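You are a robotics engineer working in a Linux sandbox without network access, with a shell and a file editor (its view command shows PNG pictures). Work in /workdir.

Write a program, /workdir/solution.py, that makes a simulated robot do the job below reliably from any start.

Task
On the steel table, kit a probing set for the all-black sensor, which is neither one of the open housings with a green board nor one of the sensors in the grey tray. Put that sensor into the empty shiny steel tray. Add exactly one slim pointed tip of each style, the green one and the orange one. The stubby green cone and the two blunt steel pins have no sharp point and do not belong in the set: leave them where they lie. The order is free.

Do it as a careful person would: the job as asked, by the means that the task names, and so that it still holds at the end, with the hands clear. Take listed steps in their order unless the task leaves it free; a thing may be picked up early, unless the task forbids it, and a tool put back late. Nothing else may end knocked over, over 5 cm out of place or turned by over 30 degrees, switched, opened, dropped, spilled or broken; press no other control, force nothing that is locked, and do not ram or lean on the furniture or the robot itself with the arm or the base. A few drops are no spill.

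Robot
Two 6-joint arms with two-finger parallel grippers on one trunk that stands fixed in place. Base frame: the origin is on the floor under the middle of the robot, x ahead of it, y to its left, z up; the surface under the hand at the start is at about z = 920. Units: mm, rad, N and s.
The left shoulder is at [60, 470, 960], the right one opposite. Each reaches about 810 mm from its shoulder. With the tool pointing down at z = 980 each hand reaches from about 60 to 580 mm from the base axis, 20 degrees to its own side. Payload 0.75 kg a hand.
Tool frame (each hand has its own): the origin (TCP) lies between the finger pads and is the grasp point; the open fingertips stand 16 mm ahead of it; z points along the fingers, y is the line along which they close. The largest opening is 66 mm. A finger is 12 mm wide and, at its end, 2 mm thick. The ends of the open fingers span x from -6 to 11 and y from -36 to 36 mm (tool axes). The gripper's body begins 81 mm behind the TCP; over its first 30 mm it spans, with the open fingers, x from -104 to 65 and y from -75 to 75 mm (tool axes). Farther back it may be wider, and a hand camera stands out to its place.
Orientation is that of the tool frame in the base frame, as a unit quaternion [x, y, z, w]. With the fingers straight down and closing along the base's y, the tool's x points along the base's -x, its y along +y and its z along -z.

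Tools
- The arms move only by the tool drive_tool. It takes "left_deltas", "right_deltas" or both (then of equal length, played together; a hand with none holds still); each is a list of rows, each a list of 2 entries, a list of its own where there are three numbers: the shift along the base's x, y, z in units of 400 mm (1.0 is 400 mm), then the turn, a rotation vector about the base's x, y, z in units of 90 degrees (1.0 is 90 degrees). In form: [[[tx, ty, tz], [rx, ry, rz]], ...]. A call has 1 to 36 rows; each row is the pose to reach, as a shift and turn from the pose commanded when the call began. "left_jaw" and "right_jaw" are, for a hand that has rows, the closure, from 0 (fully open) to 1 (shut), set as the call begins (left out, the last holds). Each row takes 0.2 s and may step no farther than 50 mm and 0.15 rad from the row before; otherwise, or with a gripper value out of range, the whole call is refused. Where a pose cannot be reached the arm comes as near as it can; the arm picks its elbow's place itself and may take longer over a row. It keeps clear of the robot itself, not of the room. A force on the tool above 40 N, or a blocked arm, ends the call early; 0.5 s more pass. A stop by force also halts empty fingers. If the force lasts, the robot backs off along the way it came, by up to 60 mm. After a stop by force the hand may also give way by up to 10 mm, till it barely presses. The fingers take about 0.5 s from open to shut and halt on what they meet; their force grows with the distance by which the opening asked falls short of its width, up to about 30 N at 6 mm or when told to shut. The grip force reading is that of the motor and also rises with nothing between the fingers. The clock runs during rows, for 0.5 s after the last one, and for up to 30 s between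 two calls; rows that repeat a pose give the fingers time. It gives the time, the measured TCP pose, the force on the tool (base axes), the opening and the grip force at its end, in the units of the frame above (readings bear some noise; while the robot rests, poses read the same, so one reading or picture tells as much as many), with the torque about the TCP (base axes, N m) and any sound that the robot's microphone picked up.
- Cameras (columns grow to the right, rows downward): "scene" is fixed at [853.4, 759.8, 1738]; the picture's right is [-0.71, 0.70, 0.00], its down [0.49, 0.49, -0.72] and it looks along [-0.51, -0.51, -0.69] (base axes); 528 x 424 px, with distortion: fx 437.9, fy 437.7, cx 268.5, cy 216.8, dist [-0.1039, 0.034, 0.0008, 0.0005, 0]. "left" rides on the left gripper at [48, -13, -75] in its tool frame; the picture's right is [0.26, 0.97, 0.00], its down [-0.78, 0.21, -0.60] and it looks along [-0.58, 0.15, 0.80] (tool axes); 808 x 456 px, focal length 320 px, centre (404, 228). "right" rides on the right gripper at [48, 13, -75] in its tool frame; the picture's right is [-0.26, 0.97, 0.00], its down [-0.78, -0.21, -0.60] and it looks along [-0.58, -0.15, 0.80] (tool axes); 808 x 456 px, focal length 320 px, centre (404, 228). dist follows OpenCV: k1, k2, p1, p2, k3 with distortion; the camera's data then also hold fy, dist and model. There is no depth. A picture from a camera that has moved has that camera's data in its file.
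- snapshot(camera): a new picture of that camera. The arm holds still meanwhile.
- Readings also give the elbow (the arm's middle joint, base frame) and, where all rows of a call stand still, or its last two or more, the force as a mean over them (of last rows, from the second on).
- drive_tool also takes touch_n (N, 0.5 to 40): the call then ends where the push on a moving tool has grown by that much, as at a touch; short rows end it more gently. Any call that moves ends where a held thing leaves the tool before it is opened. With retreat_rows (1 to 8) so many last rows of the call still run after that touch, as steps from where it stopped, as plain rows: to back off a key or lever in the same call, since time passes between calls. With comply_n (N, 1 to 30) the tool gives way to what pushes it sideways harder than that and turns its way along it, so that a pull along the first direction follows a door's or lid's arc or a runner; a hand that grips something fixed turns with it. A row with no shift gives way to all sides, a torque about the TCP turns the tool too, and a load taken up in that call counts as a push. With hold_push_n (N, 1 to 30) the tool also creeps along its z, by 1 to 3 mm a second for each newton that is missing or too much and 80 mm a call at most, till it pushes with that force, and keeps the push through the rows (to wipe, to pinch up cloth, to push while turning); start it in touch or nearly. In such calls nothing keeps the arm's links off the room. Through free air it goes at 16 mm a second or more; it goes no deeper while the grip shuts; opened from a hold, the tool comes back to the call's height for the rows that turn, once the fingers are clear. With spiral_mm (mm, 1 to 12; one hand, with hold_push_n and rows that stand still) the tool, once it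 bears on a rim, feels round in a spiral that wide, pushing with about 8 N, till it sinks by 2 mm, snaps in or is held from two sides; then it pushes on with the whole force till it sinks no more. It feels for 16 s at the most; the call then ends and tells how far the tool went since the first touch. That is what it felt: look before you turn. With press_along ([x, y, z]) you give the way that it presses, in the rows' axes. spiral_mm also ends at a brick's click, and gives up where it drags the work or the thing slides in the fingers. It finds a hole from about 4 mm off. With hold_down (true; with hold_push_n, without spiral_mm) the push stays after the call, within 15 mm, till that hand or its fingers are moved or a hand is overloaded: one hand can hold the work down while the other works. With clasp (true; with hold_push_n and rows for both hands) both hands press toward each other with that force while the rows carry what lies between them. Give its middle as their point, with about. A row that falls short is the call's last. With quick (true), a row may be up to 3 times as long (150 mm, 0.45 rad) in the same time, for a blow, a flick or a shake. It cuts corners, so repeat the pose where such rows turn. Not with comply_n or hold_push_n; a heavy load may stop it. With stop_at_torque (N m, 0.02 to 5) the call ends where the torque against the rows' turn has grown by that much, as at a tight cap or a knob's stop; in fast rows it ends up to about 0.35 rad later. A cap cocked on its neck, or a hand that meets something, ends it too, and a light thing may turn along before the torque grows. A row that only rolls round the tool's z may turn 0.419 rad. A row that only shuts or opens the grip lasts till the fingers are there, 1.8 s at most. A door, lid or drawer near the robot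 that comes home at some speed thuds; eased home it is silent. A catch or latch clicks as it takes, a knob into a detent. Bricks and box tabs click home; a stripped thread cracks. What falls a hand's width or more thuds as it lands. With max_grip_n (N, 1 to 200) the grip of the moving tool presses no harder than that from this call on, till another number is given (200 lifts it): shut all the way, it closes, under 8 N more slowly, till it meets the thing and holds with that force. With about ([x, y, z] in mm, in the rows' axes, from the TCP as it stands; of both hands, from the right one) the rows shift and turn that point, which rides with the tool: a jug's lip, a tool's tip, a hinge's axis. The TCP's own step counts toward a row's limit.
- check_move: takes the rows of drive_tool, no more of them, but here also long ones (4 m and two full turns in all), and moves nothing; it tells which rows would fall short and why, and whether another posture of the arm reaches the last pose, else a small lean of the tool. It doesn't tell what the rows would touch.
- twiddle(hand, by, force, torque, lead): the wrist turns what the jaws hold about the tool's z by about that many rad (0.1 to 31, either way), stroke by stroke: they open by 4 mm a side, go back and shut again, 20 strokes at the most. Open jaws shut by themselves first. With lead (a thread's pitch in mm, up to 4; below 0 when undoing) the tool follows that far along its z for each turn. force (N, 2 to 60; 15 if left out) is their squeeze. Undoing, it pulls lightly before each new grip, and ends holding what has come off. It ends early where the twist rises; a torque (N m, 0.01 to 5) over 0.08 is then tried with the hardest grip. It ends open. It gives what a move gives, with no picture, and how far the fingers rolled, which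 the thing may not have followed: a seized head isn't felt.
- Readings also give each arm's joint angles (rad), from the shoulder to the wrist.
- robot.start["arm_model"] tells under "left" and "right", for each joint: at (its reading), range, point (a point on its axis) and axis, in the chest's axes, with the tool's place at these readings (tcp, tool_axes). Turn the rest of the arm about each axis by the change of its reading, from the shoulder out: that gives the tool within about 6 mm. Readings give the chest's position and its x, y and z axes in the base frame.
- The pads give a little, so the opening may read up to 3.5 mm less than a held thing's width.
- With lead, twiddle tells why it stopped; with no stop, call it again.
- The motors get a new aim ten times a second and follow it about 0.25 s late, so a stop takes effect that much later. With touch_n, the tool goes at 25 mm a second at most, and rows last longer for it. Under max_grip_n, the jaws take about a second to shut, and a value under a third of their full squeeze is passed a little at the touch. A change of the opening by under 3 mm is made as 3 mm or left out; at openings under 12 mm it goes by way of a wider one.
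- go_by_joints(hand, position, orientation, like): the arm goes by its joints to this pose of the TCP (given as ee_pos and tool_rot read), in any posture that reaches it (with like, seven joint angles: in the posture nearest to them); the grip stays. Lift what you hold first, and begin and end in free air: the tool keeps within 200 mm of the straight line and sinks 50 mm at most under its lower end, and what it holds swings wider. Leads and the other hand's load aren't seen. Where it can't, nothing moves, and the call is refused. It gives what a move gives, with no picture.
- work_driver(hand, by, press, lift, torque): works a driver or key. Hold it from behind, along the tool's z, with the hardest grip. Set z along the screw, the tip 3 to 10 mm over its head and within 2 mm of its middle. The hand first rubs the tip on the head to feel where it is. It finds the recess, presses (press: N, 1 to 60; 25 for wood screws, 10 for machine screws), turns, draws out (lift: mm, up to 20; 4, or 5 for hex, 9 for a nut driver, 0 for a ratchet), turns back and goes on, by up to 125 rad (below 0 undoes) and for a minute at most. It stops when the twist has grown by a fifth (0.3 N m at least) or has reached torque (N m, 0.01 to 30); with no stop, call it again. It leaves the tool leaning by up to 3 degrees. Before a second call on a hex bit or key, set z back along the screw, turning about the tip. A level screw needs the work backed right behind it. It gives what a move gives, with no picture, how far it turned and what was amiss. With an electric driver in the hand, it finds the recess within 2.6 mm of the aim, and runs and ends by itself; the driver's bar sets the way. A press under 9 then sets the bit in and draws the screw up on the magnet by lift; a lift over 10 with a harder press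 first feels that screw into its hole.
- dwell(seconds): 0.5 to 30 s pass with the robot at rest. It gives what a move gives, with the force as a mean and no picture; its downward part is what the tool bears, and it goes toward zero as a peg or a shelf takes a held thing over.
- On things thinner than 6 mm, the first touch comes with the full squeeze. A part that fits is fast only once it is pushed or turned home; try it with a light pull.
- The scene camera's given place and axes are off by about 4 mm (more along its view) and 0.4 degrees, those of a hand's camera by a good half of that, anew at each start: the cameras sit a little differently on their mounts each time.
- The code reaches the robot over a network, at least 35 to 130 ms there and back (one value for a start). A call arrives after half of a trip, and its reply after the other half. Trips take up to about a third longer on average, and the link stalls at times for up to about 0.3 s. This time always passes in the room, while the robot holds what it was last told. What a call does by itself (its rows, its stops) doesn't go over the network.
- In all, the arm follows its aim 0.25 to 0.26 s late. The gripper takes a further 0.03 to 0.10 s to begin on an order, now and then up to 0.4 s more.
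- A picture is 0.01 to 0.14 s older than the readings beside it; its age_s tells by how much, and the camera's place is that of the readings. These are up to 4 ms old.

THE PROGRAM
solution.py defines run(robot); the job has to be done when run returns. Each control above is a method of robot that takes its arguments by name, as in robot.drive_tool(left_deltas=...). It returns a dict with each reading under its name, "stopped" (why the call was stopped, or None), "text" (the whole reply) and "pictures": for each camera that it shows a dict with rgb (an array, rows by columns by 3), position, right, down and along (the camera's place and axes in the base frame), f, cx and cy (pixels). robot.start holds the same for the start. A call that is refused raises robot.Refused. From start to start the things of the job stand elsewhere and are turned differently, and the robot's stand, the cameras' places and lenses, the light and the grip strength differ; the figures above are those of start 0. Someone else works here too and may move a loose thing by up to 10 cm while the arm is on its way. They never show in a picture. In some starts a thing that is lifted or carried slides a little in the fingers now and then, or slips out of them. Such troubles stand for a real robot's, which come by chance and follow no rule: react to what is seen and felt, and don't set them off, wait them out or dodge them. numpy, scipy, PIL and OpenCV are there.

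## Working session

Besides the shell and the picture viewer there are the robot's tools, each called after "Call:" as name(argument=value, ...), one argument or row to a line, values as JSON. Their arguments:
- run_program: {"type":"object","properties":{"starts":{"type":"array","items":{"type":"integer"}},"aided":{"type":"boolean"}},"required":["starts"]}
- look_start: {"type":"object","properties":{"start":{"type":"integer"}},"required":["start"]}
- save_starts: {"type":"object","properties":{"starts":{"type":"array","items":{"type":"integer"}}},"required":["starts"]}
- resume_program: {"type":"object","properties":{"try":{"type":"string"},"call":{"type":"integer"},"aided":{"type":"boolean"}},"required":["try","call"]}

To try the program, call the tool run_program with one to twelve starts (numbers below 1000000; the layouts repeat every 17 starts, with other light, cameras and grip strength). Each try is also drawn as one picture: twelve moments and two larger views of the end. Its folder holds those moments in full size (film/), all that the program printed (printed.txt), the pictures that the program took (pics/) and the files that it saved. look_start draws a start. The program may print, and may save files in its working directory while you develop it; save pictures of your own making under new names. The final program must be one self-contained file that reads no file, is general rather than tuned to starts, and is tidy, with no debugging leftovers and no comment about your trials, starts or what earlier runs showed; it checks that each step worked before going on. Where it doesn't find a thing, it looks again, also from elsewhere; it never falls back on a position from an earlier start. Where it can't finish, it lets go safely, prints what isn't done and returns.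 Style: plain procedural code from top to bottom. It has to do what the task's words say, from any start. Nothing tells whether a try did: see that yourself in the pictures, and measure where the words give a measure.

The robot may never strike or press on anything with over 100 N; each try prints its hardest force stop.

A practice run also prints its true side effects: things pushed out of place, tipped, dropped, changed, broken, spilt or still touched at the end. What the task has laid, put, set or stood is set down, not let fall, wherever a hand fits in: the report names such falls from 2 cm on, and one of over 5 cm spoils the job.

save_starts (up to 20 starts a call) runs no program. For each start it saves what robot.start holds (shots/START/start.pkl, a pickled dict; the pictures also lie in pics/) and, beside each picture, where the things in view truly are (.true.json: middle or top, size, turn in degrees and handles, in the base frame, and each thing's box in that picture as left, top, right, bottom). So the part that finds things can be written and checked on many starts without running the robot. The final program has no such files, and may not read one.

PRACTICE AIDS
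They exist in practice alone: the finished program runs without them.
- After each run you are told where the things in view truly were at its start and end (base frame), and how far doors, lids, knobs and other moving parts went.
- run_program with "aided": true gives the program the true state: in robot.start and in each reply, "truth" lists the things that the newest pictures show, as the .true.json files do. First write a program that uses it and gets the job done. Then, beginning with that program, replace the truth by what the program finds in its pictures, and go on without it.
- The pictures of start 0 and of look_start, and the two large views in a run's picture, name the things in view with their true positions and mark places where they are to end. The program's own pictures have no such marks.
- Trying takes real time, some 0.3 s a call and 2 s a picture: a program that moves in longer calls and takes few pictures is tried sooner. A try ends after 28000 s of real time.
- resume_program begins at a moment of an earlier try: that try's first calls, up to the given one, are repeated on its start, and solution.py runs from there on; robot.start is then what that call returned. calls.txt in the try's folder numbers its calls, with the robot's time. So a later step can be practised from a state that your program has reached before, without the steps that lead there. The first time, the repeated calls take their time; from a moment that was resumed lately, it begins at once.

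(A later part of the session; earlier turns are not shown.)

```bash
cd /workdir && cat src/e_look.py
```

```text
# ---------------------------------------------------------------- looking

MIDDLE = np.array([520.0, 0.0, TABLE])      # of the part of the table that the arms can reach
SIDE = 450.0                                # the work lies between the shoulders, the grey tray beyond them
LOOKS = {'tray': (160, 0.3, 0.45), 'sensor': (170, 0.1, 0.36), 'tip': (125, 0.0, 0.33)}


def snapshot(job, camera):
    return job['robot'].snapshot(camera=camera)['pictures'][camera]


def scene_view(job, picture, hidden):
    """A view of the scene camera's picture, with both hands and the hidden parts masked."""
    hands = [placed(part, tool(arm)) for arm in job['arms'].values()
             for part in swollen(fingers(arm['gap']), 6) + HAND_BODY]
    return make_view(picture, hands + hidden, 0.001, 0.5)


def hand_view(job, arm, hidden):
    """A view from a hand's camera, with the fingers, their load and the hidden parts masked."""
    picture, axes = snapshot(job, arm['hand']), ('right', 'down', 'along')
    camera = dict(pos=np.array(picture['position']), rot=np.transpose([picture[axis] for axis in axes]))
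    camera = carried(camera, arm, tool(arm))
    picture = dict(picture, position=camera['pos'], **dict(zip(axes, camera['rot'].T)))
    own = swollen(fingers(arm['gap']), 2) + (swollen(parts_of(arm['holds']), 3) if arm['holds'] else [])
    doubts = (0.035, 7) if arm['aligned'] else (0.07, 10)
    return make_view(picture, [placed(part, tool(arm)) for part in own] + hidden, *doubts)


def look_pose(arm, point, height, least_lean, ahead, swing):
    """A pose at this height from which the hand's camera sees a point, `ahead` rad beyond the fingers' way."""
    sight = np.sin(ahead) * level_unit(heading_of(arm['gaze'])) + np.cos(ahead) * UP
    for lean in np.arange(least_lean, 0.95, 0.04):
        rot = attitude(bearing_of(arm, point) + swing, lean)
        eye, ray = rot @ arm['eye'], rot @ sight
        pos = point - eye + ray * (height + eye[2] - point[2]) / ray[2]
        if stretch(arm, pos, rot) < REACH:
            break
    return dict(pos=pos, rot=rot)


def walls_between(tray, eye, point):
    """The walls of the tray that may hide a point from the eye."""
    walls = []
    for axis in (0, 1):
        for side in (-1, 1):
            beyond = side * seen_from(np.array([eye, point]), tray)[:, axis] > TRAY_HALF[axis]
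            if beyond[0] != beyond[1]:
                spans = [(-half - 2, half + 2) for half in TRAY_HALF]
                spans[axis] = side * TRAY_HALF[axis] + np.array([-2, 2])
                walls.append(placed(block(*spans, (0, TRAY_HEIGHT + 3)), tray))
    return walls


def at_rest(things, thing):
    """A thing set level on the table or on the tray's floor."""
    tray = None if thing['name'] == 'tray' else things['tray']
    inside = tray is not None and (np.abs(seen_from(thing['pos'], tray)[:2]) < TRAY_HALF).all()
    return dict(thing, pos=np.r_[thing['pos'][:2], TABLE + TRAY_FLOOR * inside + stature(thing)],
                rot=turn(uprighting(upward(thing))) @ thing['rot'])


def learn_from(arm, things, match):
    """Correct an arm's tilt and height by a resting thing that its camera has seen; returns the thing, set right."""
    before = tool(arm)
    arm['twist'] = turn(uprighting(upward(match))) @ arm['twist']
    match = carried(match, before, tool(arm))
    thing = at_rest(things, match)
    arm['shift'] = arm['shift'] + thing['pos'] - match['pos']
    return thing


def move_tray(things, tray):
    """Note where the tray is now, and with it all that lies in it."""
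    old = things['tray']
    if old is not None:
        if tray['rot'][:, 0] @ old['rot'][:, 0] < 0:
            tray = dict(tray, rot=turn(UP * np.pi) @ tray['rot'])
        for name in kitted(things):
            things[name] = carried(things[name], old, tray)
    things['tray'] = tray


def kitted(things):
    return [name for name in KIT if things['tray'] and things[name] and in_tray(things['tray'], things[name])]


def see_tray(job, arm):
    """Find the tray in the hand's camera: align the arm by it, or note that it has been moved."""
    things = job['things']
    known = things['tray']
    view = hand_view(job, arm, swollen([part for name in kitted(things) for part in parts_of(things[name])], 3))
    matches = track(view, known)
    tray = None
    for least in ((0.53, 0.2), (0.6, 0.12), (0.7, 0.07)) if arm['aligned'] else ((0.53, 0.4), (0.7, 0.3)):
        tray = tray or best_of(view, matches, *least)
    if tray is None:
        matches += find_trays(view, known['pos'], 130)
        tray = best_of(view, matches, 0.56, 0.3)
    debug_look(job, arm, view, known, tray, matches)  # DEBUG
    if tray is None:
        return False
    tray = learn_from(arm, things, tray)
    swing = wrapped(2 * (heading_of(known['rot'][:, 0]) - heading_of(tray['rot'][:, 0]))) / 2
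    hand = tool(arm)['pos']
    shift = known['pos'] - hand - turn(UP * swing) @ (tray['pos'] - hand)
    if abs(swing) < 0.16 and np.linalg.norm(arm['shift'] + shift) < 55:
        arm['twist'], arm['shift'] = turn(UP * swing) @ arm['twist'], arm['shift'] + shift
    else:
        print('TRAY MOVED', swing, shift)  # DEBUG
        move_tray(things, tray)
    arm['aligned'] = True
    debug_arm(arm)  # DEBUG
    return True


def see_over_tray(job, arm):
    """Find the tray and the held sensor, which hides it from the hand, in the scene camera; align the arm by them."""
    known, load, picture = job['things']['tray'], load_of(arm), snapshot(job, 'scene')
    view = scene_view(job, picture, swollen(parts_of(load), 8))
    tray = best_of(view, track(view, known, 40), 0.45, 0.5)
    debug_look(job, None, view, known, tray, track(view, known, 40))  # DEBUG
    view = scene_view(job, picture, [])
    matches = track(view, dict(load, up=load['rot'][2]), 40)
    sensor = best_of(view, matches, 0.55, 0.4) or best_of(view, matches, 0.68, 0.28)
    debug_look(job, None, view, load, sensor, matches)  # DEBUG
    if tray is None or sensor is None:
        return False
    miss = carried(sensor, tray, known)['pos'] - load['pos']
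    sight = (load['pos'] - view['pos']) / np.linalg.norm(load['pos'] - view['pos'])
    unsure = sight * np.clip(0.7 * miss @ sight, -8, 8)         # the picture tells little along the line of sight
    arm['shift'] = arm['shift'] + miss - unsure
    print('  OVER', miss.round(), (miss - unsure).round())  # DEBUG
    return True


def has_swung(job, arm):
    """Whether the held sensor has swung between the finger pads; if so, note how it hangs and how to put it back."""
    view, load, pose = hand_view(job, dict(arm, holds=None), []), load_of(arm), tool(arm)
    pivot = placed(arm['grip']['point'], load)
    guesses = [swung(load, pivot, angle * pose['rot'][:, 1]) for angle in np.linspace(-0.9, 0.9, 13)]
    matches = [fit(view, guess, 4, close_to(guess)) for guess in guesses]
    sensor = best_of(view, matches, 0.55, 0.25)
    debug_look(job, arm, view, load, sensor, matches)  # DEBUG
    if sensor is None or angle_between(load['rot'], sensor['rot']) < 0.32:
        return False
    print('TURNED in the grip', np.degrees(turn_between(load['rot'], sensor['rot']) @ pose['rot']).round())  # DEBUG
    arm['source'] = within_reach(arm, carried(pose, sensor, carried(load, pose, arm['source'])))
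    note_load(arm, sensor)
    return True


def sensor_matches(job, view, centre, radius, tracked=()):
    """Matches of the sensor; one that has got lost before and shows no good match may have tumbled."""
    matches = find_sensors(view, centre, radius)
    if 'sensor' in job['lost'] and best_of(view, matches + list(tracked), 0.64, 0.7) is None:
        matches += find_tumbled(view, centre, radius)
    return matches


def see_thing(job, arm, name, radius=130):
    """Find the sensor or a tip within this radius of its known place in the hand's camera."""
    things = job['things']
    known = things[name]
    view = hand_view(job, arm, walls_between(things['tray'], placed(arm['eye'], tool(arm)), known['pos']))
    if name == 'sensor':
        matches = track(view, known)
        if radius > 30:
            matches += [match for match in sensor_matches(job, view, known['pos'], radius, matches)
                        if match['score'] > 0.56 and match['share'] > 0.6]
            if name in kitted(things):
                matches += [match for match in find_leaning(view, known) if match['share'] > 0.8]
        thing = best_of(view, matches, 0.54, 0.35) or best_of(view, matches, 0.44, 0.6)
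    else:
        matches = find_tips(view, name, known['pos'], radius + 20, known['pos'][2], known)
        thing = best_of(view, matches, 0.76, 0.5)
    debug_look(job, arm, view, known, thing, matches)  # DEBUG
    if thing is not None:
        things[name] = learn_from(arm, things, thing)
        debug_arm(arm)  # DEBUG
    return thing is not None


def look_for(job, arm, name):
    """Look at the tray or a thing with the empty hand, from up to three sides, till it is seen."""
    set_fingers(job['robot'], arm, OPENING)
    height, lean, ahead = LOOKS.get(name, LOOKS['tip'])
    point = job['things'][name]['pos'] + UP * 25 * (name in LOOKS)
    for swing, higher in ((0, 0), (0.7, 35), (-0.7, 35)):
        travel(job, arm, look_pose(arm, point, TABLE + height + higher, lean, ahead, swing))
        if see_tray(job, arm) if name == 'tray' else see_thing(job, arm, name):
            return True
    return False


def candidates(job, name, view, centre, radius):
    """All that may be the tray or a thing in a wide view, each with how often its place has misled before."""
    if name == 'tray':
        matches, least = find_trays(view, centre, min(radius, 330)), (0.47, 0.5)
    elif name == 'sensor':
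        matches, least = sensor_matches(job, view, centre, radius), (0.55, 0.7)
    else:
        matches, least = find_tips(view, name, centre, radius, TABLE + stature(dict(name=name))), (0.35, 0.7)
    debug_look(job, None, view, None, best_of(view, [m for m in matches if abs(m['pos'][1]) < SIDE], *least), matches)  # DEBUG
    return [dict(match, misled=sum(np.linalg.norm((match['pos'] - place)[:2]) < 40 for place in job['misled'][name]))
            for match in convincing(view, matches, *least) if abs(match['pos'][1]) < SIDE]


def unfound(found):
    """The names whose candidates, if they have any, have all misled before."""
    return [name for name, matches in found.items() if all(match['misled'] for match in matches)]


def search(job):
    """Search for all that has no known place: with the scene camera, then across the table with each hand's."""
    robot, things = job['robot'], job['things']
    for arm in job['arms'].values():
        park(robot, arm)
    view = scene_view(job, snapshot(job, 'scene'), [])
    found = {name: candidates(job, name, view, MIDDLE, 520) for name in things if things[name] is None}
    for arm in job['arms'].values():
        inward = -np.sign(arm['shoulder'][1])
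        for heading in inward * np.array([0.35, 0.75, 1.1]):
            if not unfound(found):
                break
            set_fingers(robot, arm, OPENING)
            foot, outward = np.r_[arm['shoulder'][:2], TABLE], level_unit(heading)
            drive(robot, arm, dict(pos=foot + 330 * outward + 210 * UP, rot=attitude(heading)))
            view = hand_view(job, arm, [])
            for name in unfound(found):
                found[name] += candidates(job, name, view, foot + 520 * outward, 220)
        park(robot, arm)
    for name, matches in found.items():
        if matches:
            things[name] = at_rest(things, max(matches, key=lambda match: merit(match) * 0.7 ** match['misled']))
```

```bash
cd /workdir && cat src/f_task.py src/z_debug.py build.py
```

```text
# ---------------------------------------------------------------- picking and placing

CARRY_LEAN = 0.7
CARRY_LOOKS = ((0, 0), (0, 0), (0.5, 0), (0, 120), (-0.5, 120))     # swing round the tray, and aim beside it
TRIES = 7                                   # for each thing


def holding(arm):
    return arm['holds'] is not None and arm['gap'] > 3


def follow(grasp, before, now, slack):
    """The grasp, shifted with its thing; None if the thing is not about where it was."""
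    if np.linalg.norm(now['pos'] - before['pos']) < slack and angle_between(before['rot'], now['rot']) < 0.25:
        return carried(grasp, before, now)
    return None


def centre_on(job, arm, name, grasp, blind):
    """Bring the open fingers round a thing and correct by its picture there; returns whether they are well placed.

    They stop short of the table first. With `blind` they do without a picture that fails to show the thing.
    """
    robot, things = job['robot'], job['things']
    low = placed(grasp['grip']['point'], things[name])[2] < TABLE + 20
    for slack in (0, 1.5, 3):
        thing = things[name]
        if not drive(robot, arm, shifted(grasp, UP * 7 * low), 15, touching=True):
            return False
        finer = follow(grasp, thing, things[name], 9) if see_thing(job, arm, name, 15) else None
        if finer is None:
            things[name] = thing
            if not blind:
                return False
        grasp = finer or grasp
        off = seen_from(grasp['pos'] + UP * 7 * low, tool(arm))
        print('  off at grasp', off.round(1), finer is not None)  # DEBUG
        if (np.abs(off) < np.add([4, 8, 6] if low else [2.5, 7, 4], slack)).all():
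            return not low or drive(robot, arm, grasp, 10, touching=True)
    return False


def close_in(job, arm, name):
    """Approach a thing in steps, looking before each; returns the grip once the open fingers are round it."""
    robot, things = job['robot'], job['things']
    grasp, blind = None, False
    for _ in range(5):
        thing, grasp = things[name], grasp or plan_grasp(arm, things, name)
        if grasp is None:
            return None
        print('  grasp', grasp['pos'].round(), 'lean', np.degrees(np.arccos(-grasp['rot'][2, 2])).round(), 'cost', round(grasp['cost'], 1), grasp['grip']['point'], grasp['grip']['axis'])  # DEBUG
        start, hand = shifted(grasp, 5 * UP - grasp['rot'] @ grasp['grip']['stand_off']), tool(arm)
        near = np.linalg.norm(grasp['pos'] - hand['pos']) < 25 and angle_between(hand['rot'], start['rot']) < 0.3
        if not (drive(robot, arm, start, 20) if near else travel(job, arm, start)):
            return None
        set_fingers(robot, arm, grasp['grip']['width'] + SPREAD)
        if see_thing(job, arm, name):
            grasp = follow(grasp, thing, things[name], 18)
        elif confirm(job, arm, name):
            grasp = None
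        else:
            return None
        if grasp is not None:
            thing = things[name]
            if centre_on(job, arm, name, grasp, blind):
                return grasp['grip']
            grasp, blind = follow(grasp, thing, things[name], 18), True
    return None


def pick(job, arm, name):
    """Pinch a thing; returns whether the fingers have closed on it."""
    robot, grip = job['robot'], close_in(job, arm, name)
    if grip is None:
        return False
    set_fingers(robot, arm, 0)
    thing, pose = job['things'][name], tool(arm)
    print('  gripped', name, arm['gap'], seen_from(placed(grip['point'], thing), pose).round(1))  # DEBUG
    if not -6 < arm['gap'] - grip['width'] < 6:
        set_fingers(robot, arm, grip['width'] + SPREAD)
        return False
    note_load(arm, shifted(thing, -pose['rot'][:, 1] * seen_from(placed(grip['point'], thing), pose)[1]))
    arm.update(grip=grip, source=pose)
    job['things'][name] = None
    return True


def set_down(job, arm, pose):
    """Lower the held thing till what is under it bears the arm; returns whether that was near the pose."""
    for deeper in (3, 7, 12, 17, 23):
        goal = shifted(pose, -UP * deeper)
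        if not drive(job['robot'], arm, goal, 12, touching=True) or tool(arm)['pos'][2] - goal['pos'][2] > 4:
            break
    print('  set down at', (tool(arm)['pos'] - pose['pos']).round(1), deeper, arm['gap'])  # DEBUG
    return tool(arm)['pos'][2] - pose['pos'][2] < 13


def hover(job, arm, place, blind):
    """Bring the held thing over its place and look again; returns whether it may be lowered from there.

    With `blind` it does without a picture that fails to show the tray.
    """
    tray, above = job['things']['tray'], within_reach(arm, shifted(place, UP * (TRAY_HEIGHT + 26)))
    if not travel(job, arm, above):
        return False
    seen = arm['holds']['name'] == 'sensor' and see_over_tray(job, arm) or see_tray(job, arm)
    debug_hover(job, arm)  # DEBUG
    if not (seen or blind) or job['things']['tray'] is not tray:
        return False
    return np.linalg.norm((tool(arm)['pos'] - above['pos'])[:2]) < 8 or drive(job['robot'], arm, above, 15)


def deliver(job, arm):
    """Carry the held thing over the tray and set it down in it; returns whether it got there."""
    things, name = job['things'], arm['holds']['name']
    for attempt, (swing, aside) in enumerate(CARRY_LOOKS):
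        height = TABLE + max(TRAY_HEIGHT + 28 + hang(arm, attitude(0, CARRY_LEAN)) + 10 * attempt, 115)
        point = things['tray']['pos'] + UP * 25
        point += aside * level_unit(bearing_of(arm, point) + swing - np.sign(arm['shoulder'][1]) * np.pi / 2)
        arrived = travel(job, arm, look_pose(arm, point, height, CARRY_LEAN, 0.3, swing))
        if not holding(arm):
            return False
        if not arrived or not see_tray(job, arm):
            continue
        place = plan_place(arm, things, name)
        if place is None:
            return False
        print('  place', seen_from(place['pos'], things['tray']).round(), 'lean', np.degrees(np.arccos(-place['rot'][2, 2])).round(), 'tilt', np.degrees(np.arccos(np.clip((place['rot'] @ arm['holds']['rot'])[2, 2], -1, 1))).round(), 'cost', round(place['cost'], 1))  # DEBUG
        debug_planned(job, arm)  # DEBUG
        if hover(job, arm, place, attempt > 0):
            down = set_down(job, arm, place)
            if name == 'sensor' and 'up' not in arm['holds'] and holding(arm) and has_swung(job, arm):
                return False
            if down:
                return True
        if not holding(arm):
            return False
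    return False


def put_back(job, arm):
    """Set the held thing down where it was picked up."""
    for _ in range(3):
        travel(job, arm, shifted(arm['source'], UP * 30))
        if not holding(arm) or set_down(job, arm, arm['source']):
            break


def let_go(job, arm):
    """Note where the thing should now lie, open the fingers a little and lift the hand off."""
    robot, things, load, pose = job['robot'], job['things'], load_of(arm), tool(arm)
    print('  let go', arm['gap'], pose['pos'].round())  # DEBUG
    things[load['name']] = at_rest(things, load)
    set_fingers(robot, arm, arm['grip']['width'] + RELEASE)
    arm['holds'] = None
    rise(robot, arm, max(pose['pos'][2] + 45, TABLE + 95))


def confirm(job, arm, name):
    """Look for the tray or a thing where it is thought to be; forget that place if it is not there."""
    things = job['things']
    if not look_for(job, arm, name):
        job['misled'][name].append(things[name]['pos'])
        job['lost'].add(name)
        things[name] = None
    elif clearly_tilted(things[name]):
        print('TURNED: seen tilted')  # DEBUG
        job['fallen'].add(name)
    return things[name] is not None


def nearest_arm(job, name):
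    """The arm that is nearer to a thing, with the other one parked."""
    pos = job['things'][name]['pos']
    arm, other = sorted(job['arms'].values(), key=lambda arm: np.linalg.norm(pos - arm['shoulder']))
    park(job['robot'], other)
    return arm


def undone(job):
    """What is not in the tray, or has fallen or toppled into it and is still to be set down."""
    return [name for name in KIT if name not in kitted(job['things']) or name in job['fallen']]


def hemmed_in(arm, things, name):
    """Whether a tip lies in the tray with too little room for the fingers to take it up again."""
    if name == 'sensor' or name not in kitted(things):
        return False
    grasp = plan_grasp(arm, things, name)
    return grasp is None or grasp['cost'] > 6


def kit(job, name):
    """One attempt at getting a thing into the tray."""
    arm = nearest_arm(job, name)
    if not confirm(job, arm, 'tray') or not confirm(job, arm, name):
        return
    if hemmed_in(arm, job['things'], name):
        job['fallen'].discard(name)
    if name not in undone(job) or not pick(job, arm, name):
        return
    if debug_picked(job, arm, name): job['fallen'].add(name); job['lost'].add(name); let_go(job, arm); confirm(job, arm, name); return  # DEBUG
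    if not deliver(job, arm):
        arm['aligned'] = False
        if holding(arm):
            put_back(job, arm)
    if holding(arm) and 'up' not in arm['holds']:
        job['fallen'].discard(name)
    else:
        print('SLIPPED' if not holding(arm) else 'TURNED', name, tool(arm)['pos'].round())  # DEBUG
        job['fallen'].add(name)
        job['lost'].add(name)
    let_go(job, arm)
    confirm(job, arm, name)


def kit_all(job):
    """Kit the things in turn; one that gives trouble waits for the others before its last tries."""
    things, tries = job['things'], job['tries']
    while any(tries[name] < TRIES for name in undone(job)):
        name = min(undone(job), key=lambda name: (tries[name] >= TRIES, tries[name] >= 3))
        tries[name] += 1
        print('=== kit', name, tries[name])  # DEBUG
        if things['tray'] is None or things[name] is None:
            search(job)
        if things['tray'] is not None and things[name] is not None:
            kit(job, name)


def run(robot):
    things = dict.fromkeys(('tray',) + KIT)
    arms = {hand: make_arm(robot.start, hand) for hand in ('left', 'right')}
    job = dict(robot=robot, arms=arms, things=things, misled={name: [] for name in things},
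               tries=dict.fromkeys(KIT, 0), fallen=set(), lost=set())
    debug_start(job)  # DEBUG
    kit_all(job)
    print('=== check')  # DEBUG
    for name in kitted(things)[::-1]:
        confirm(job, nearest_arm(job, name), name)
    kit_all(job)
    for arm in arms.values():
        park(robot, arm)
    missing = [name for name in KIT if name not in kitted(things)]
    debug_end(job, job['tries'])  # DEBUG
    print('Not seen in the tray: ' + ', '.join(missing) if missing else 'The sensor and both tips lie in the tray.')

# DEBUG HELPERS
DBG = dict(n=0, truth=None, log=[], clock=0, moves=[])
np.set_printoptions(suppress=True, precision=2, linewidth=200)


def print(*a):
    import builtins
    with open('log.txt', 'a') as f:
        builtins.print(*a, file=f)
    if str(a[0]).startswith(('END', 'Not seen', 'TRAY', '   UNREACH', 'SLIPPED', 'TURNED', 'TEST')):
        builtins.print(*a)
    if str(a[0]).startswith('STOP'):
        builtins.print(*a[:3], DBG['clock'])


def debug_start(job):
    DBG['truth'] = job['robot'].start.get('truth')
    import time
    DBG['t0'] = time.process_time()


TEST, TUMBLE = '', False


def debug_picked(job, arm, name):
    rng = np.random.default_rng(int(abs(job['robot'].start['right_ee_pos'][0] * 1000 + job['robot'].start['left_ee_pos'][1] * 10 + job['robot'].start['pictures']['scene']['rgb'].sum())))
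    tray, robot = job['things']['tray'], job['robot']
    if TEST.startswith('drop') and name.startswith(TEST[5:]) and job['tries'][name] == 1 and not DBG.get('dropped'):
        DBG['dropped'] = True
        way = level_unit(heading_of(arm['pos'] - tray['pos']) + rng.uniform(-.2, .9) * (1 if arm['hand'] == 'left' else -1))
        reach = (TRAY_HALF / np.abs(way @ tray['rot'])[:2]).min()
        offset = rng.uniform(-12, 32) if name == 'sensor' else rng.uniform(-70, 30)
        spot = tray['pos'] + way * (reach + offset)
        rot = attitude(bearing_of(arm, spot) + rng.uniform(-.3, .3), rng.uniform(0.45, 0.7))
        if TUMBLE:
            spot = tray['pos'] + way * (reach + rng.choice([-85, 95, 95]))
            for _ in range(200):
                rot = attitude(bearing_of(arm, spot) + rng.uniform(-2.5, 2.5), rng.uniform(-1.2, -0.85))
                if strain(arm, spot + UP * 120, rot) < 4: break
            else:
                rot = attitude(bearing_of(arm, spot) + 2.5, -1.0)
            rise(robot, arm, TABLE + 190)
        held = placed(np.vstack(parts_of(arm['holds'])).mean(0), dict(pos=np.zeros(3), rot=rot))
        travel(job, arm, dict(pos=np.r_[(spot - held)[:2], TABLE + TRAY_HEIGHT + 28 + hang(arm, rot)], rot=rot))
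        print('TEST drop', name, 'offset', round(offset), spot.round())
        set_fingers(robot, arm, 60)
        rise(robot, arm, tool(arm)['pos'][2] + 25)
        set_fingers(robot, arm, 0)
        return True


def debug_reply(arm, reply):
    DBG['clock'] = reply['clock']
    force = np.linalg.norm(reply[arm['hand'] + '_wrist_force'])
    DBG['force'] = max(DBG.get('force', 0), force)
    if force > 24:
        print('     force', reply[arm['hand'] + '_wrist_force'], 'at', arm['pos'].round(), 'gap', arm['gap'])
    if 'sound' in reply['text'].lower() or 'thud' in reply['text'].lower():
        print('   SOUND', [l for l in reply['text'].split('\n') if 'sound' in l.lower() or 'thud' in l.lower()])


def debug_arm(arm):
    print('      twist', np.degrees(turn_between(np.eye(3), arm['twist'])).round(1), 'shift', arm['shift'].round(1))


def debug_look(job, arm, view, known, found, matches):
    import pickle
    DBG['n'] += 1
    best = sorted(matches, key=lambda m: -m['score'])[:3]
    name = (known or found or (matches[0] if matches else dict(name='?')))['name']
    text = f"  look {DBG['n']} t={DBG['clock']:.0f} {arm['hand'] if arm else 'wide'} {name}: "
    if found:
        text += f"{found['pos'].round(1)} yaw {np.degrees(heading_of(found['rot'][:, 0])):.0f} tilt {np.degrees(np.linalg.norm(uprighting(found['rot'][:, 2]))):.1f} score {found['score']:.2f} share {found['share']:.2f}"
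        if known:
            text += f" moved {(found['pos'] - known['pos']).round(1)}"
    else:
        text += 'NONE ' + ' '.join(f"{m['score']:.2f}/{m['share']:.2f}/{m.get('darker', 0):.2f}" for m in best)
    print(text)
    image = np.ascontiguousarray((view['rgb'][..., ::-1] * (0.6 + 0.4 * view['clear'][..., None])).astype(np.uint8))
    for thing, colour in ((known, (255, 200, 0)), (found or (best[0] if best else None), (0, 255, 0) if found else (0, 0, 255))):
        if thing:
            for u in project(view, edges_of(view, thing)[0]):
                cv2.circle(image, tuple(np.round(u).astype(int)), 1, colour, -1)
    cv2.putText(image, f"{DBG['n']} {name}", (8, 22), 0, 0.7, (0, 255, 255), 2)
    cv2.imwrite(f"look{DBG['n']:02d}.jpg", image)
    keep = {k: view[k] for k in ('pos', 'axes', 'focal', 'centre', 'dist', 'tilt_doubt', 'height_doubt')}
    DBG['log'].append(dict(n=DBG['n'], view=keep, png=cv2.imencode('.png', view['rgb'])[1], clear=np.packbits(view['clear'] > 0), known=known, found=found,
                           tool=arm and tool(arm), holds=arm and arm['holds'], gap=arm and arm['gap'], things=dict(job['things'])))
    pickle.dump(DBG['log'][-1], open(f"look{DBG['n']:02d}.pkl", 'wb'))


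def debug_end(job, tries):
    import time, pickle
    pickle.dump(DBG['moves'], open('moves.pkl', 'wb'))
    tray = job['things']['tray']
    print('END', list(tries.values()), 'looks', DBG['n'], 'clock', DBG['clock'], 'force', round(DBG.get('force', 0)), 'cpu', round(time.process_time() - DBG['t0']),
          [seen_from(job['things'][n]['pos'], tray)[:2].round().tolist() for n in KIT if tray and job['things'][n]])


def debug_wrong(job, arm, size):
    if arm['holds']['name'] == 'sensor' and not DBG.get('wrong'):
        DBG['wrong'] = True
        rng = np.random.default_rng(int(job['robot'].start['pictures']['scene']['rgb'].sum()))
        tips = np.mean([job['things'][n]['pos'] for n in KIT[:2]], 0)
        way = level_unit(heading_of(job['things']['tray']['pos'] - tips) + rng.uniform(-1.7, 1.7))
        if TEST == 'rim':
            tray, along = job['things']['tray'], level_unit(heading_of(tool(arm)['rot'][:, 2]))
            corners = seen_from(np.vstack(parts_of(load_of(arm))), tray)
            axis = np.abs(along @ tray['rot']).argmax()
            side = np.sign(corners[:, 0].mean()) if axis == 0 else rng.choice([-1, 1])
            way, size = side * tray['rot'][:, axis], TRAY_HALF[axis] - (side * corners[:, axis]).max() + 9
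        arm['shift'] = arm['shift'] - size * way
        print('TEST off by', (size * way).round(), 'in tool', (size * way @ tool(arm)['rot']).round())


def debug_planned(job, arm):
    if TEST == 'miscalibrate':
        debug_wrong(job, arm, 28)


def debug_hover(job, arm):
    if TEST == 'rim':
        debug_wrong(job, arm, 42)
import glob,sys
final='final' in sys.argv
out=[]
for f in sorted(glob.glob('/workdir/src/*.py')):
    if final and 'z_debug' in f: continue
    t=open(f).read()
    if final: t=''.join(l for l in t.splitlines(True) if '# DEBUG' not in l)
    out.append(t.strip('\n'))
open('/workdir/solution.py','w').write('\n\n\n'.join(out)+'\n')
```

```bash
cd /workdir && python build.py && python -c "import ast;ast.parse(open('solution.py').read())" && grep -n "^TEST" solution.py
```

```text
1438:TEST, TUMBLE = '', False
```

Call:
run_program(
  starts=[1044,2018,4000,4001,4002,4003,4004,4005,4006,4007,4008,4009],
)

```text
start 1044: the program ran to its end; ended at 205 s after 107 calls; force stops 0; side effects: none; picture: runs/030_start1044/film.png
truly, at the start (base frame, mm): pressure sensor middle [472.0, 136.0, 957.0], turned -89.0 degrees; steel tray middle [398.0, -86.0, 945.0], turned 0.0 degrees; dosing nozzle middle [510.0, -217.0, 927.0], turned 0.0 degrees; dosing nozzle middle [410.0, -217.0, 927.0], turned 0.0 degrees; tumbling cone middle [704.0, 5.0, 932.0], turned 102.0 degrees; eight millimetre gauge pin middle [631.0, -213.0, 925.0], turned 0.0 degrees; nine millimetre gauge pin middle [371.0, 177.0, 926.0], turned 0.0 degrees; staked housing middle [590.0, -485.0, 937.0], turned -95.0 degrees
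truly, at the end (base frame, mm): pressure sensor middle [430.0, -71.0, 961.0], turned -128.0 degrees; steel tray middle [394.0, -83.0, 945.0], turned 0.0 degrees; dosing nozzle middle [358.0, -38.0, 931.0], turned -31.0 degrees; dosing nozzle middle [342.0, -129.0, 931.0], turned 1.0 degrees; tumbling cone middle [704.0, 5.0, 932.0], turned 102.0 degrees; eight millimetre gauge pin middle [631.0, -213.0, 925.0], turned 0.0 degrees; nine millimetre gauge pin middle [371.0, 177.0, 926.0], turned 0.0 degrees; staked housing middle [590.0, -485.0, 937.0], turned -95.0 degrees; returned sensor middle [590.0, -660.0, 961.0], turned 1.0 degrees; staked housing middle [730.0, -515.0, 937.0], turned -94.0 degrees; returned sensor middle [710.0, -660.0, 961.0], turned 2.0 degrees; incoming tray middle [710.0, -660.0, 930.0], turned 0.0 degrees
STOP left stopped in row 7 (left hand): the held thing left the tool; the commanded pose is now the measured one 133.6
SLIPPED sensor [ 466.  135. 1068.]
END [1, 1, 2] looks 37 clock 205.2 force 34 cpu 29 [[-58.0, -56.0], [-49.0, 35.0], [29.0, 16.0]]

start 2018: the program ran to its end; ended at 160 s after 84 calls; force stops 0; side effects: none; picture: runs/030_start2018/film.png
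truly, at the start (base frame, mm): pressure sensor middle [544.0, 265.0, 957.0], turned -49.0 degrees; steel tray middle [447.0, 28.0, 945.0], turned -28.0 degrees; dosing nozzle middle [560.0, -167.0, 927.0], turned 0.0 degrees; dosing nozzle middle [460.0, -167.0, 927.0], turned 0.0 degrees; tumbling cone middle [674.0, -50.0, 932.0], turned -5.0 degrees; eight millimetre gauge pin middle [681.0, -163.0, 925.0], turned 0.0 degrees; nine millimetre gauge pin middle [421.0, 227.0, 926.0], turned 0.0 degrees
truly, at the end (base frame, mm): pressure sensor middle [468.0, 16.0, 961.0], turned -84.0 degrees; steel tray middle [447.0, 29.0, 945.0], turned -28.0 degrees; dosing nozzle middle [412.0, 94.0, 931.0], turned -20.0 degrees; dosing nozzle middle [389.0, 30.0, 931.0], turned -29.0 degrees; tumbling cone middle [674.0, -50.0, 932.0], turned -5.0 degrees; eight millimetre gauge pin middle [681.0, -163.0, 925.0], turned 0.0 degrees; nine millimetre gauge pin middle [421.0, 227.0, 926.0], turned 0.0 degrees; staked housing middle [640.0, -435.0, 937.0], turned -95.0 degrees; returned sensor middle [640.0, -610.0, 961.0], turned 1.0 degrees
END [1, 1, 1] looks 31 clock 159.6 force 31 cpu 25 [[55.0, 37.0], [64.0, -31.0], [-20.0, -1.0]]

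start 4000: the program ran to its end; ended at 174 s after 91 calls; force stops 0; side effects: none; picture: runs/030_start4000/film.png
truly, at the start (base frame, mm): pressure sensor middle [673.0, 278.0, 957.0], turned 78.0 degrees; steel tray middle [412.0, 115.0, 945.0], turned -68.0 degrees; dosing nozzle middle [560.0, -67.0, 927.0], turned 0.0 degrees; dosing nozzle middle [460.0, -67.0, 927.0], turned 0.0 degrees; tumbling cone middle [723.0, 110.0, 932.0], turned -19.0 degrees; eight millimetre gauge pin middle [681.0, -63.0, 925.0], turned 0.0 degrees; nine millimetre gauge pin middle [421.0, 327.0, 926.0], turned 0.0 degrees
truly, at the end (base frame, mm): pressure sensor middle [408.0, 121.0, 961.0], turned 47.0 degrees; steel tray middle [412.0, 111.0, 945.0], turned -66.0 degrees; dosing nozzle middle [475.0, 79.0, 931.0], turned -57.0 degrees; dosing nozzle middle [403.0, 36.0, 931.0], turned -54.0 degrees; tumbling cone middle [723.0, 110.0, 932.0], turned -19.0 degrees; eight millimetre gauge pin middle [681.0, -63.0, 925.0], turned 0.0 degrees; nine millimetre gauge pin middle [421.0, 327.0, 926.0], turned 0.0 degrees; returned sensor middle [640.0, -510.0, 961.0], turned 1.0 degrees; staked housing middle [640.0, -335.0, 937.0], turned -95.0 degrees
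END [1, 1, 1] looks 33 clock 173.4 force 29 cpu 26 [[-64.0, 41.0], [-49.0, -41.0], [18.0, -9.0]]

start 4001: the program ran to its end; ended at 162 s after 82 calls; force stops 0; side effects: none; picture: runs/030_start4001/film.png
truly, at the start (base frame, mm): pressure sensor middle [667.0, 204.0, 957.0], turned -50.0 degrees; steel tray middle [427.0, -64.0, 945.0], turned -169.0 degrees; dosing nozzle middle [510.0, -217.0, 927.0], turned 0.0 degrees; dosing nozzle middle [410.0, -217.0, 927.0], turned 0.0 degrees; tumbling cone middle [660.0, -20.0, 932.0], turned 47.0 degrees; eight millimetre gauge pin middle [631.0, -213.0, 925.0], turned 0.0 degrees; nine millimetre gauge pin middle [371.0, 177.0, 926.0], turned 0.0 degrees
truly, at the end (base frame, mm): pressure sensor middle [453.0, -65.0, 961.0], turned -80.0 degrees; steel tray middle [421.0, -64.0, 945.0], turned -169.0 degrees; dosing nozzle middle [358.0, -26.0, 931.0], turned 15.0 degrees; dosing nozzle middle [373.0, -107.0, 931.0], turned 16.0 degrees; tumbling cone middle [660.0, -20.0, 932.0], turned 47.0 degrees; eight millimetre gauge pin middle [631.0, -213.0, 925.0], turned 0.0 degrees; nine millimetre gauge pin middle [371.0, 177.0, 926.0], turned 0.0 degrees; staked housing middle [590.0, -485.0, 937.0], turned -95.0 degrees; returned sensor middle [590.0, -660.0, 961.0], turned 1.0 degrees; staked housing middle [730.0, -515.0, 937.0], turned -94.0 degrees
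END [1, 1, 1] looks 30 clock 162.2 force 35 cpu 23 [[-61.0, -48.0], [-60.0, 34.0], [23.0, -8.0]]

start 4002: the program ran to its end; ended at 243 s after 126 calls; force stops 0; side effects: none; picture: runs/030_start4002/film.png
truly, at the start (base frame, mm): pressure sensor middle [472.0, 136.0, 957.0], turned -89.0 degrees; steel tray middle [398.0, -86.0, 945.0], turned 0.0 degrees; dosing nozzle middle [510.0, -217.0, 927.0], turned 0.0 degrees; dosing nozzle middle [410.0, -217.0, 927.0], turned 0.0 degrees; tumbling cone middle [704.0, 5.0, 932.0], turned 102.0 degrees; eight millimetre gauge pin middle [631.0, -213.0, 925.0], turned 0.0 degrees; nine millimetre gauge pin middle [371.0, 177.0, 926.0], turned 0.0 degrees
truly, at the end (base frame, mm): pressure sensor middle [412.0, -79.0, 961.0], turned -104.0 degrees; steel tray middle [394.0, -86.0, 945.0], turned 0.0 degrees; dosing nozzle middle [345.0, -121.0, 931.0], turned 1.0 degrees; dosing nozzle middle [341.0, -49.0, 931.0], turned 176.0 degrees; tumbling cone middle [704.0, 5.0, 932.0], turned 102.0 degrees; eight millimetre gauge pin middle [631.0, -213.0, 925.0], turned 0.0 degrees; nine millimetre gauge pin middle [371.0, 177.0, 926.0], turned 0.0 degrees; staked housing middle [590.0, -485.0, 937.0], turned -95.0 degrees; returned sensor middle [590.0, -660.0, 961.0], turned 1.0 degrees; staked housing middle [730.0, -515.0, 937.0], turned -94.0 degrees; returned sensor middle [710.0, -660.0, 961.0], turned 2.0 degrees
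END [3, 1, 1] looks 47 clock 242.7 force 34 cpu 28 [[-53.0, 47.0], [-52.0, -51.0], [15.0, 5.0]]

start 4003: the program ran to its end; ended at 168 s after 84 calls; force stops 0; side effects: none; picture: runs/030_start4003/film.png
truly, at the start (base frame, mm): pressure sensor middle [591.0, 317.0, 957.0], turned 63.0 degrees; steel tray middle [401.0, 40.0, 945.0], turned -109.0 degrees; dosing nozzle middle [560.0, -167.0, 927.0], turned 0.0 degrees; dosing nozzle middle [460.0, -167.0, 927.0], turned 0.0 degrees; tumbling cone middle [754.0, 73.0, 932.0], turned 140.0 degrees; eight millimetre gauge pin middle [681.0, -163.0, 925.0], turned 0.0 degrees; nine millimetre gauge pin middle [421.0, 227.0, 926.0], turned 0.0 degrees
truly, at the end (base frame, mm): pressure sensor middle [404.0, 64.0, 961.0], turned 15.0 degrees; steel tray middle [399.0, 39.0, 945.0], turned -109.0 degrees; dosing nozzle middle [432.0, -10.0, 931.0], turned -83.0 degrees; dosing nozzle middle [350.0, -4.0, 931.0], turned -14.0 degrees; tumbling cone middle [754.0, 73.0, 932.0], turned 140.0 degrees; eight millimetre gauge pin middle [681.0, -163.0, 925.0], turned 0.0 degrees; nine millimetre gauge pin middle [421.0, 227.0, 926.0], turned 0.0 degrees; staked housing middle [640.0, -435.0, 937.0], turned -95.0 degrees; returned sensor middle [640.0, -610.0, 961.0], turned 1.0 degrees
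END [1, 1, 1] looks 31 clock 167.8 force 32 cpu 25 [[-62.0, 31.0], [-43.0, -33.0], [25.0, 14.0]]

start 4004: the program ran to its end; ended at 294 s after 140 calls; force stops 0; side effects: none; picture: runs/030_start4004/film.png
truly, at the start (base frame, mm): pressure sensor middle [600.0, 216.0, 957.0], turned -144.0 degrees; steel tray middle [490.0, -64.0, 945.0], turned 86.0 degrees; dosing nozzle middle [510.0, -217.0, 927.0], turned 0.0 degrees; dosing nozzle middle [410.0, -217.0, 927.0], turned 0.0 degrees; tumbling cone middle [632.0, -132.0, 932.0], turned -54.0 degrees; eight millimetre gauge pin middle [631.0, -213.0, 925.0], turned 0.0 degrees; nine millimetre gauge pin middle [371.0, 177.0, 926.0], turned 0.0 degrees
truly, at the end (base frame, mm): pressure sensor middle [489.0, -19.0, 961.0], turned 126.0 degrees; steel tray middle [492.0, -55.0, 945.0], turned 85.0 degrees; dosing nozzle middle [488.0, -123.0, 931.0], turned -88.0 degrees; dosing nozzle middle [447.0, -104.0, 931.0], turned -91.0 degrees; tumbling cone middle [632.0, -132.0, 932.0], turned -54.0 degrees; eight millimetre gauge pin middle [631.0, -213.0, 925.0], turned 0.0 degrees; nine millimetre gauge pin middle [371.0, 177.0, 926.0], turned 0.0 degrees; staked housing middle [590.0, -485.0, 937.0], turned -95.0 degrees; returned sensor middle [590.0, -660.0, 961.0], turned 1.0 degrees; staked housing middle [730.0, -515.0, 937.0], turned -94.0 degrees; returned sensor middle [710.0, -660.0, 961.0], turned 2.0 degrees
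STOP left stopped in row 7 (left hand): the held thing left the tool; the commanded pose is now the measured one 131.1
SLIPPED sensor [ 537.  173. 1069.]
STOP left stopped in row 8 (left hand): the held thing left the tool; the commanded pose is now the measured one 161.3
SLIPPED sensor [ 586.  253. 1070.]
STOP left stopped in row 7 (left hand): the held thing left the tool; the commanded pose is now the measured one 193.4
SLIPPED sensor [ 574.  283. 1062.]
END [1, 1, 4] looks 47 clock 294.0 force 31 cpu 64 [[-51.0, 56.0], [-69.0, 21.0], [36.0, 8.0]]

start 4005: the program ran to its end; ended at 166 s after 84 calls; force stops 0; side effects: none; picture: runs/030_start4005/film.png
truly, at the start (base frame, mm): pressure sensor middle [647.0, 174.0, 957.0], turned 70.0 degrees; steel tray middle [375.0, -17.0, 945.0], turned -68.0 degrees; dosing nozzle middle [510.0, -217.0, 927.0], turned 0.0 degrees; dosing nozzle middle [410.0, -217.0, 927.0], turned 0.0 degrees; tumbling cone middle [625.0, -24.0, 932.0], turned -160.0 degrees; eight millimetre gauge pin middle [631.0, -213.0, 925.0], turned 0.0 degrees; nine millimetre gauge pin middle [371.0, 177.0, 926.0], turned 0.0 degrees
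truly, at the end (base frame, mm): pressure sensor middle [374.0, 13.0, 961.0], turned 58.0 degrees; steel tray middle [375.0, -16.0, 945.0], turned -68.0 degrees; dosing nozzle middle [430.0, -61.0, 931.0], turned -90.0 degrees; dosing nozzle middle [364.0, -73.0, 931.0], turned -76.0 degrees; tumbling cone middle [625.0, -24.0, 932.0], turned -160.0 degrees; eight millimetre gauge pin middle [631.0, -213.0, 925.0], turned 0.0 degrees; nine millimetre gauge pin middle [371.0, 177.0, 926.0], turned 0.0 degrees; staked housing middle [590.0, -485.0, 937.0], turned -95.0 degrees; returned sensor middle [590.0, -660.0, 961.0], turned 1.0 degrees
END [1, 1, 1] looks 30 clock 165.9 force 33 cpu 22 [[-49.0, 38.0], [-61.0, -21.0], [33.0, -7.0]]

start 4006: the program ran to its end; ended at 160 s after 83 calls; force stops 0; side effects: none; picture: runs/030_start4006/film.png
truly, at the start (base frame, mm): pressure sensor middle [634.0, 251.0, 957.0], turned -77.0 degrees; steel tray middle [430.0, 37.0, 945.0], turned 163.0 degrees; dosing nozzle middle [510.0, -117.0, 927.0], turned 0.0 degrees; dosing nozzle middle [410.0, -117.0, 927.0], turned 0.0 degrees; tumbling cone middle [602.0, 74.0, 932.0], turned -168.0 degrees; eight millimetre gauge pin middle [631.0, -113.0, 925.0], turned 0.0 degrees; nine millimetre gauge pin middle [371.0, 277.0, 926.0], turned 0.0 degrees
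truly, at the end (base frame, mm): pressure sensor middle [457.0, 31.0, 961.0], turned -107.0 degrees; steel tray middle [431.0, 39.0, 945.0], turned 163.0 degrees; dosing nozzle middle [393.0, 97.0, 931.0], turned -15.0 degrees; dosing nozzle middle [364.0, 29.0, 931.0], turned -14.0 degrees; tumbling cone middle [602.0, 74.0, 932.0], turned -168.0 degrees; eight millimetre gauge pin middle [631.0, -113.0, 925.0], turned 0.0 degrees; nine millimetre gauge pin middle [371.0, 277.0, 926.0], turned 0.0 degrees; returned sensor middle [590.0, -560.0, 961.0], turned 1.0 degrees; staked housing middle [590.0, -385.0, 937.0], turned -95.0 degrees; returned sensor middle [710.0, -560.0, 961.0], turned 2.0 degrees; incoming tray middle [710.0, -560.0, 930.0], turned 0.0 degrees; staked housing middle [730.0, -415.0, 937.0], turned -94.0 degrees
END [1, 1, 1] looks 30 clock 160.3 force 32 cpu 24 [[61.0, 44.0], [56.0, -31.0], [-26.0, 0.0]]

start 4007: the program ran to its end; ended at 176 s after 88 calls; force stops 0; side effects: none; picture: runs/030_start4007/film.png
truly, at the start (base frame, mm): pressure sensor middle [544.0, 265.0, 957.0], turned -49.0 degrees; steel tray middle [447.0, 28.0, 945.0], turned -28.0 degrees; dosing nozzle middle [560.0, -167.0, 927.0], turned 0.0 degrees; dosing nozzle middle [460.0, -167.0, 927.0], turned 0.0 degrees; tumbling cone middle [674.0, -50.0, 932.0], turned -5.0 degrees; eight millimetre gauge pin middle [681.0, -163.0, 925.0], turned 0.0 degrees; nine millimetre gauge pin middle [421.0, 227.0, 926.0], turned 0.0 degrees
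truly, at the end (base frame, mm): pressure sensor middle [475.0, 15.0, 961.0], turned -96.0 degrees; steel tray middle [440.0, 31.0, 945.0], turned -28.0 degrees; dosing nozzle middle [391.0, 13.0, 931.0], turned -30.0 degrees; dosing nozzle middle [371.0, 29.0, 931.0], turned -30.0 degrees; tumbling cone middle [674.0, -50.0, 932.0], turned -5.0 degrees; eight millimetre gauge pin middle [681.0, -163.0, 925.0], turned 0.0 degrees; nine millimetre gauge pin middle [421.0, 227.0, 926.0], turned 0.0 degrees; staked housing middle [640.0, -435.0, 937.0], turned -95.0 degrees; returned sensor middle [640.0, -610.0, 961.0], turned 1.0 degrees
END [1, 1, 1] looks 32 clock 175.7 force 30 cpu 25 [[64.0, 50.0], [38.0, 56.0], [-34.0, -2.0]]

start 4008: the program ran to its end; ended at 181 s after 92 calls; force stops 0; side effects: none; picture: runs/030_start4008/film.png
truly, at the start (base frame, mm): pressure sensor middle [606.0, 195.0, 957.0], turned 177.0 degrees; steel tray middle [384.0, 104.0, 945.0], turned -170.0 degrees; dosing nozzle middle [560.0, -67.0, 927.0], turned 0.0 degrees; dosing nozzle middle [460.0, -67.0, 927.0], turned 0.0 degrees; tumbling cone middle [754.0, -71.0, 932.0], turned 148.0 degrees; eight millimetre gauge pin middle [681.0, -63.0, 925.0], turned 0.0 degrees; nine millimetre gauge pin middle [421.0, 327.0, 926.0], turned 0.0 degrees
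truly, at the end (base frame, mm): pressure sensor middle [412.0, 102.0, 961.0], turned 162.0 degrees; steel tray middle [384.0, 104.0, 945.0], turned -170.0 degrees; dosing nozzle middle [316.0, 141.0, 931.0], turned 11.0 degrees; dosing nozzle middle [328.0, 78.0, 931.0], turned 16.0 degrees; tumbling cone middle [754.0, -71.0, 932.0], turned 148.0 degrees; eight millimetre gauge pin middle [681.0, -63.0, 925.0], turned 0.0 degrees; nine millimetre gauge pin middle [421.0, 327.0, 926.0], turned 0.0 degrees; returned sensor middle [640.0, -510.0, 961.0], turned 1.0 degrees; staked housing middle [640.0, -335.0, 937.0], turned -95.0 degrees
END [1, 1, 1] looks 33 clock 180.6 force 29 cpu 28 [[-58.0, -26.0], [-59.0, 38.0], [30.0, -3.0]]

start 4009: the program ran to its end; ended at 220 s after 118 calls; force stops 0; side effects: none; picture: runs/030_start4009/film.png
truly, at the start (base frame, mm): pressure sensor middle [596.0, 168.0, 957.0], turned -66.0 degrees; steel tray middle [390.0, -122.0, 945.0], turned 6.0 degrees; dosing nozzle middle [560.0, -267.0, 927.0], turned 0.0 degrees; dosing nozzle middle [460.0, -267.0, 927.0], turned 0.0 degrees; tumbling cone middle [685.0, -122.0, 932.0], turned -59.0 degrees; eight millimetre gauge pin middle [681.0, -263.0, 925.0], turned 0.0 degrees; nine millimetre gauge pin middle [421.0, 127.0, 926.0], turned 0.0 degrees
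truly, at the end (base frame, mm): pressure sensor middle [363.0, -107.0, 961.0], turned -113.0 degrees; steel tray middle [390.0, -122.0, 945.0], turned 6.0 degrees; dosing nozzle middle [452.0, -74.0, 931.0], turned -60.0 degrees; dosing nozzle middle [451.0, -143.0, 931.0], turned -14.0 degrees; tumbling cone middle [685.0, -122.0, 932.0], turned -59.0 degrees; eight millimetre gauge pin middle [681.0, -263.0, 925.0], turned 0.0 degrees; nine millimetre gauge pin middle [421.0, 127.0, 926.0], turned 0.0 degrees; staked housing middle [640.0, -535.0, 937.0], turned -95.0 degrees; returned sensor middle [640.0, -710.0, 961.0], turned 1.0 degrees
STOP left stopped in row 6 (left hand): the held thing left the tool; the commanded pose is now the measured one 122.0
SLIPPED sensor [ 604.  181. 1041.]
STOP left stopped in row 6 (left hand): the held thing left the tool; the commanded pose is now the measured one 152.0
SLIPPED sensor [ 593.  180. 1046.]
END [1, 1, 3] looks 41 clock 220.1 force 32 cpu 29 [[55.0, -40.0], [53.0, 35.0], [-22.0, 19.0]]
```

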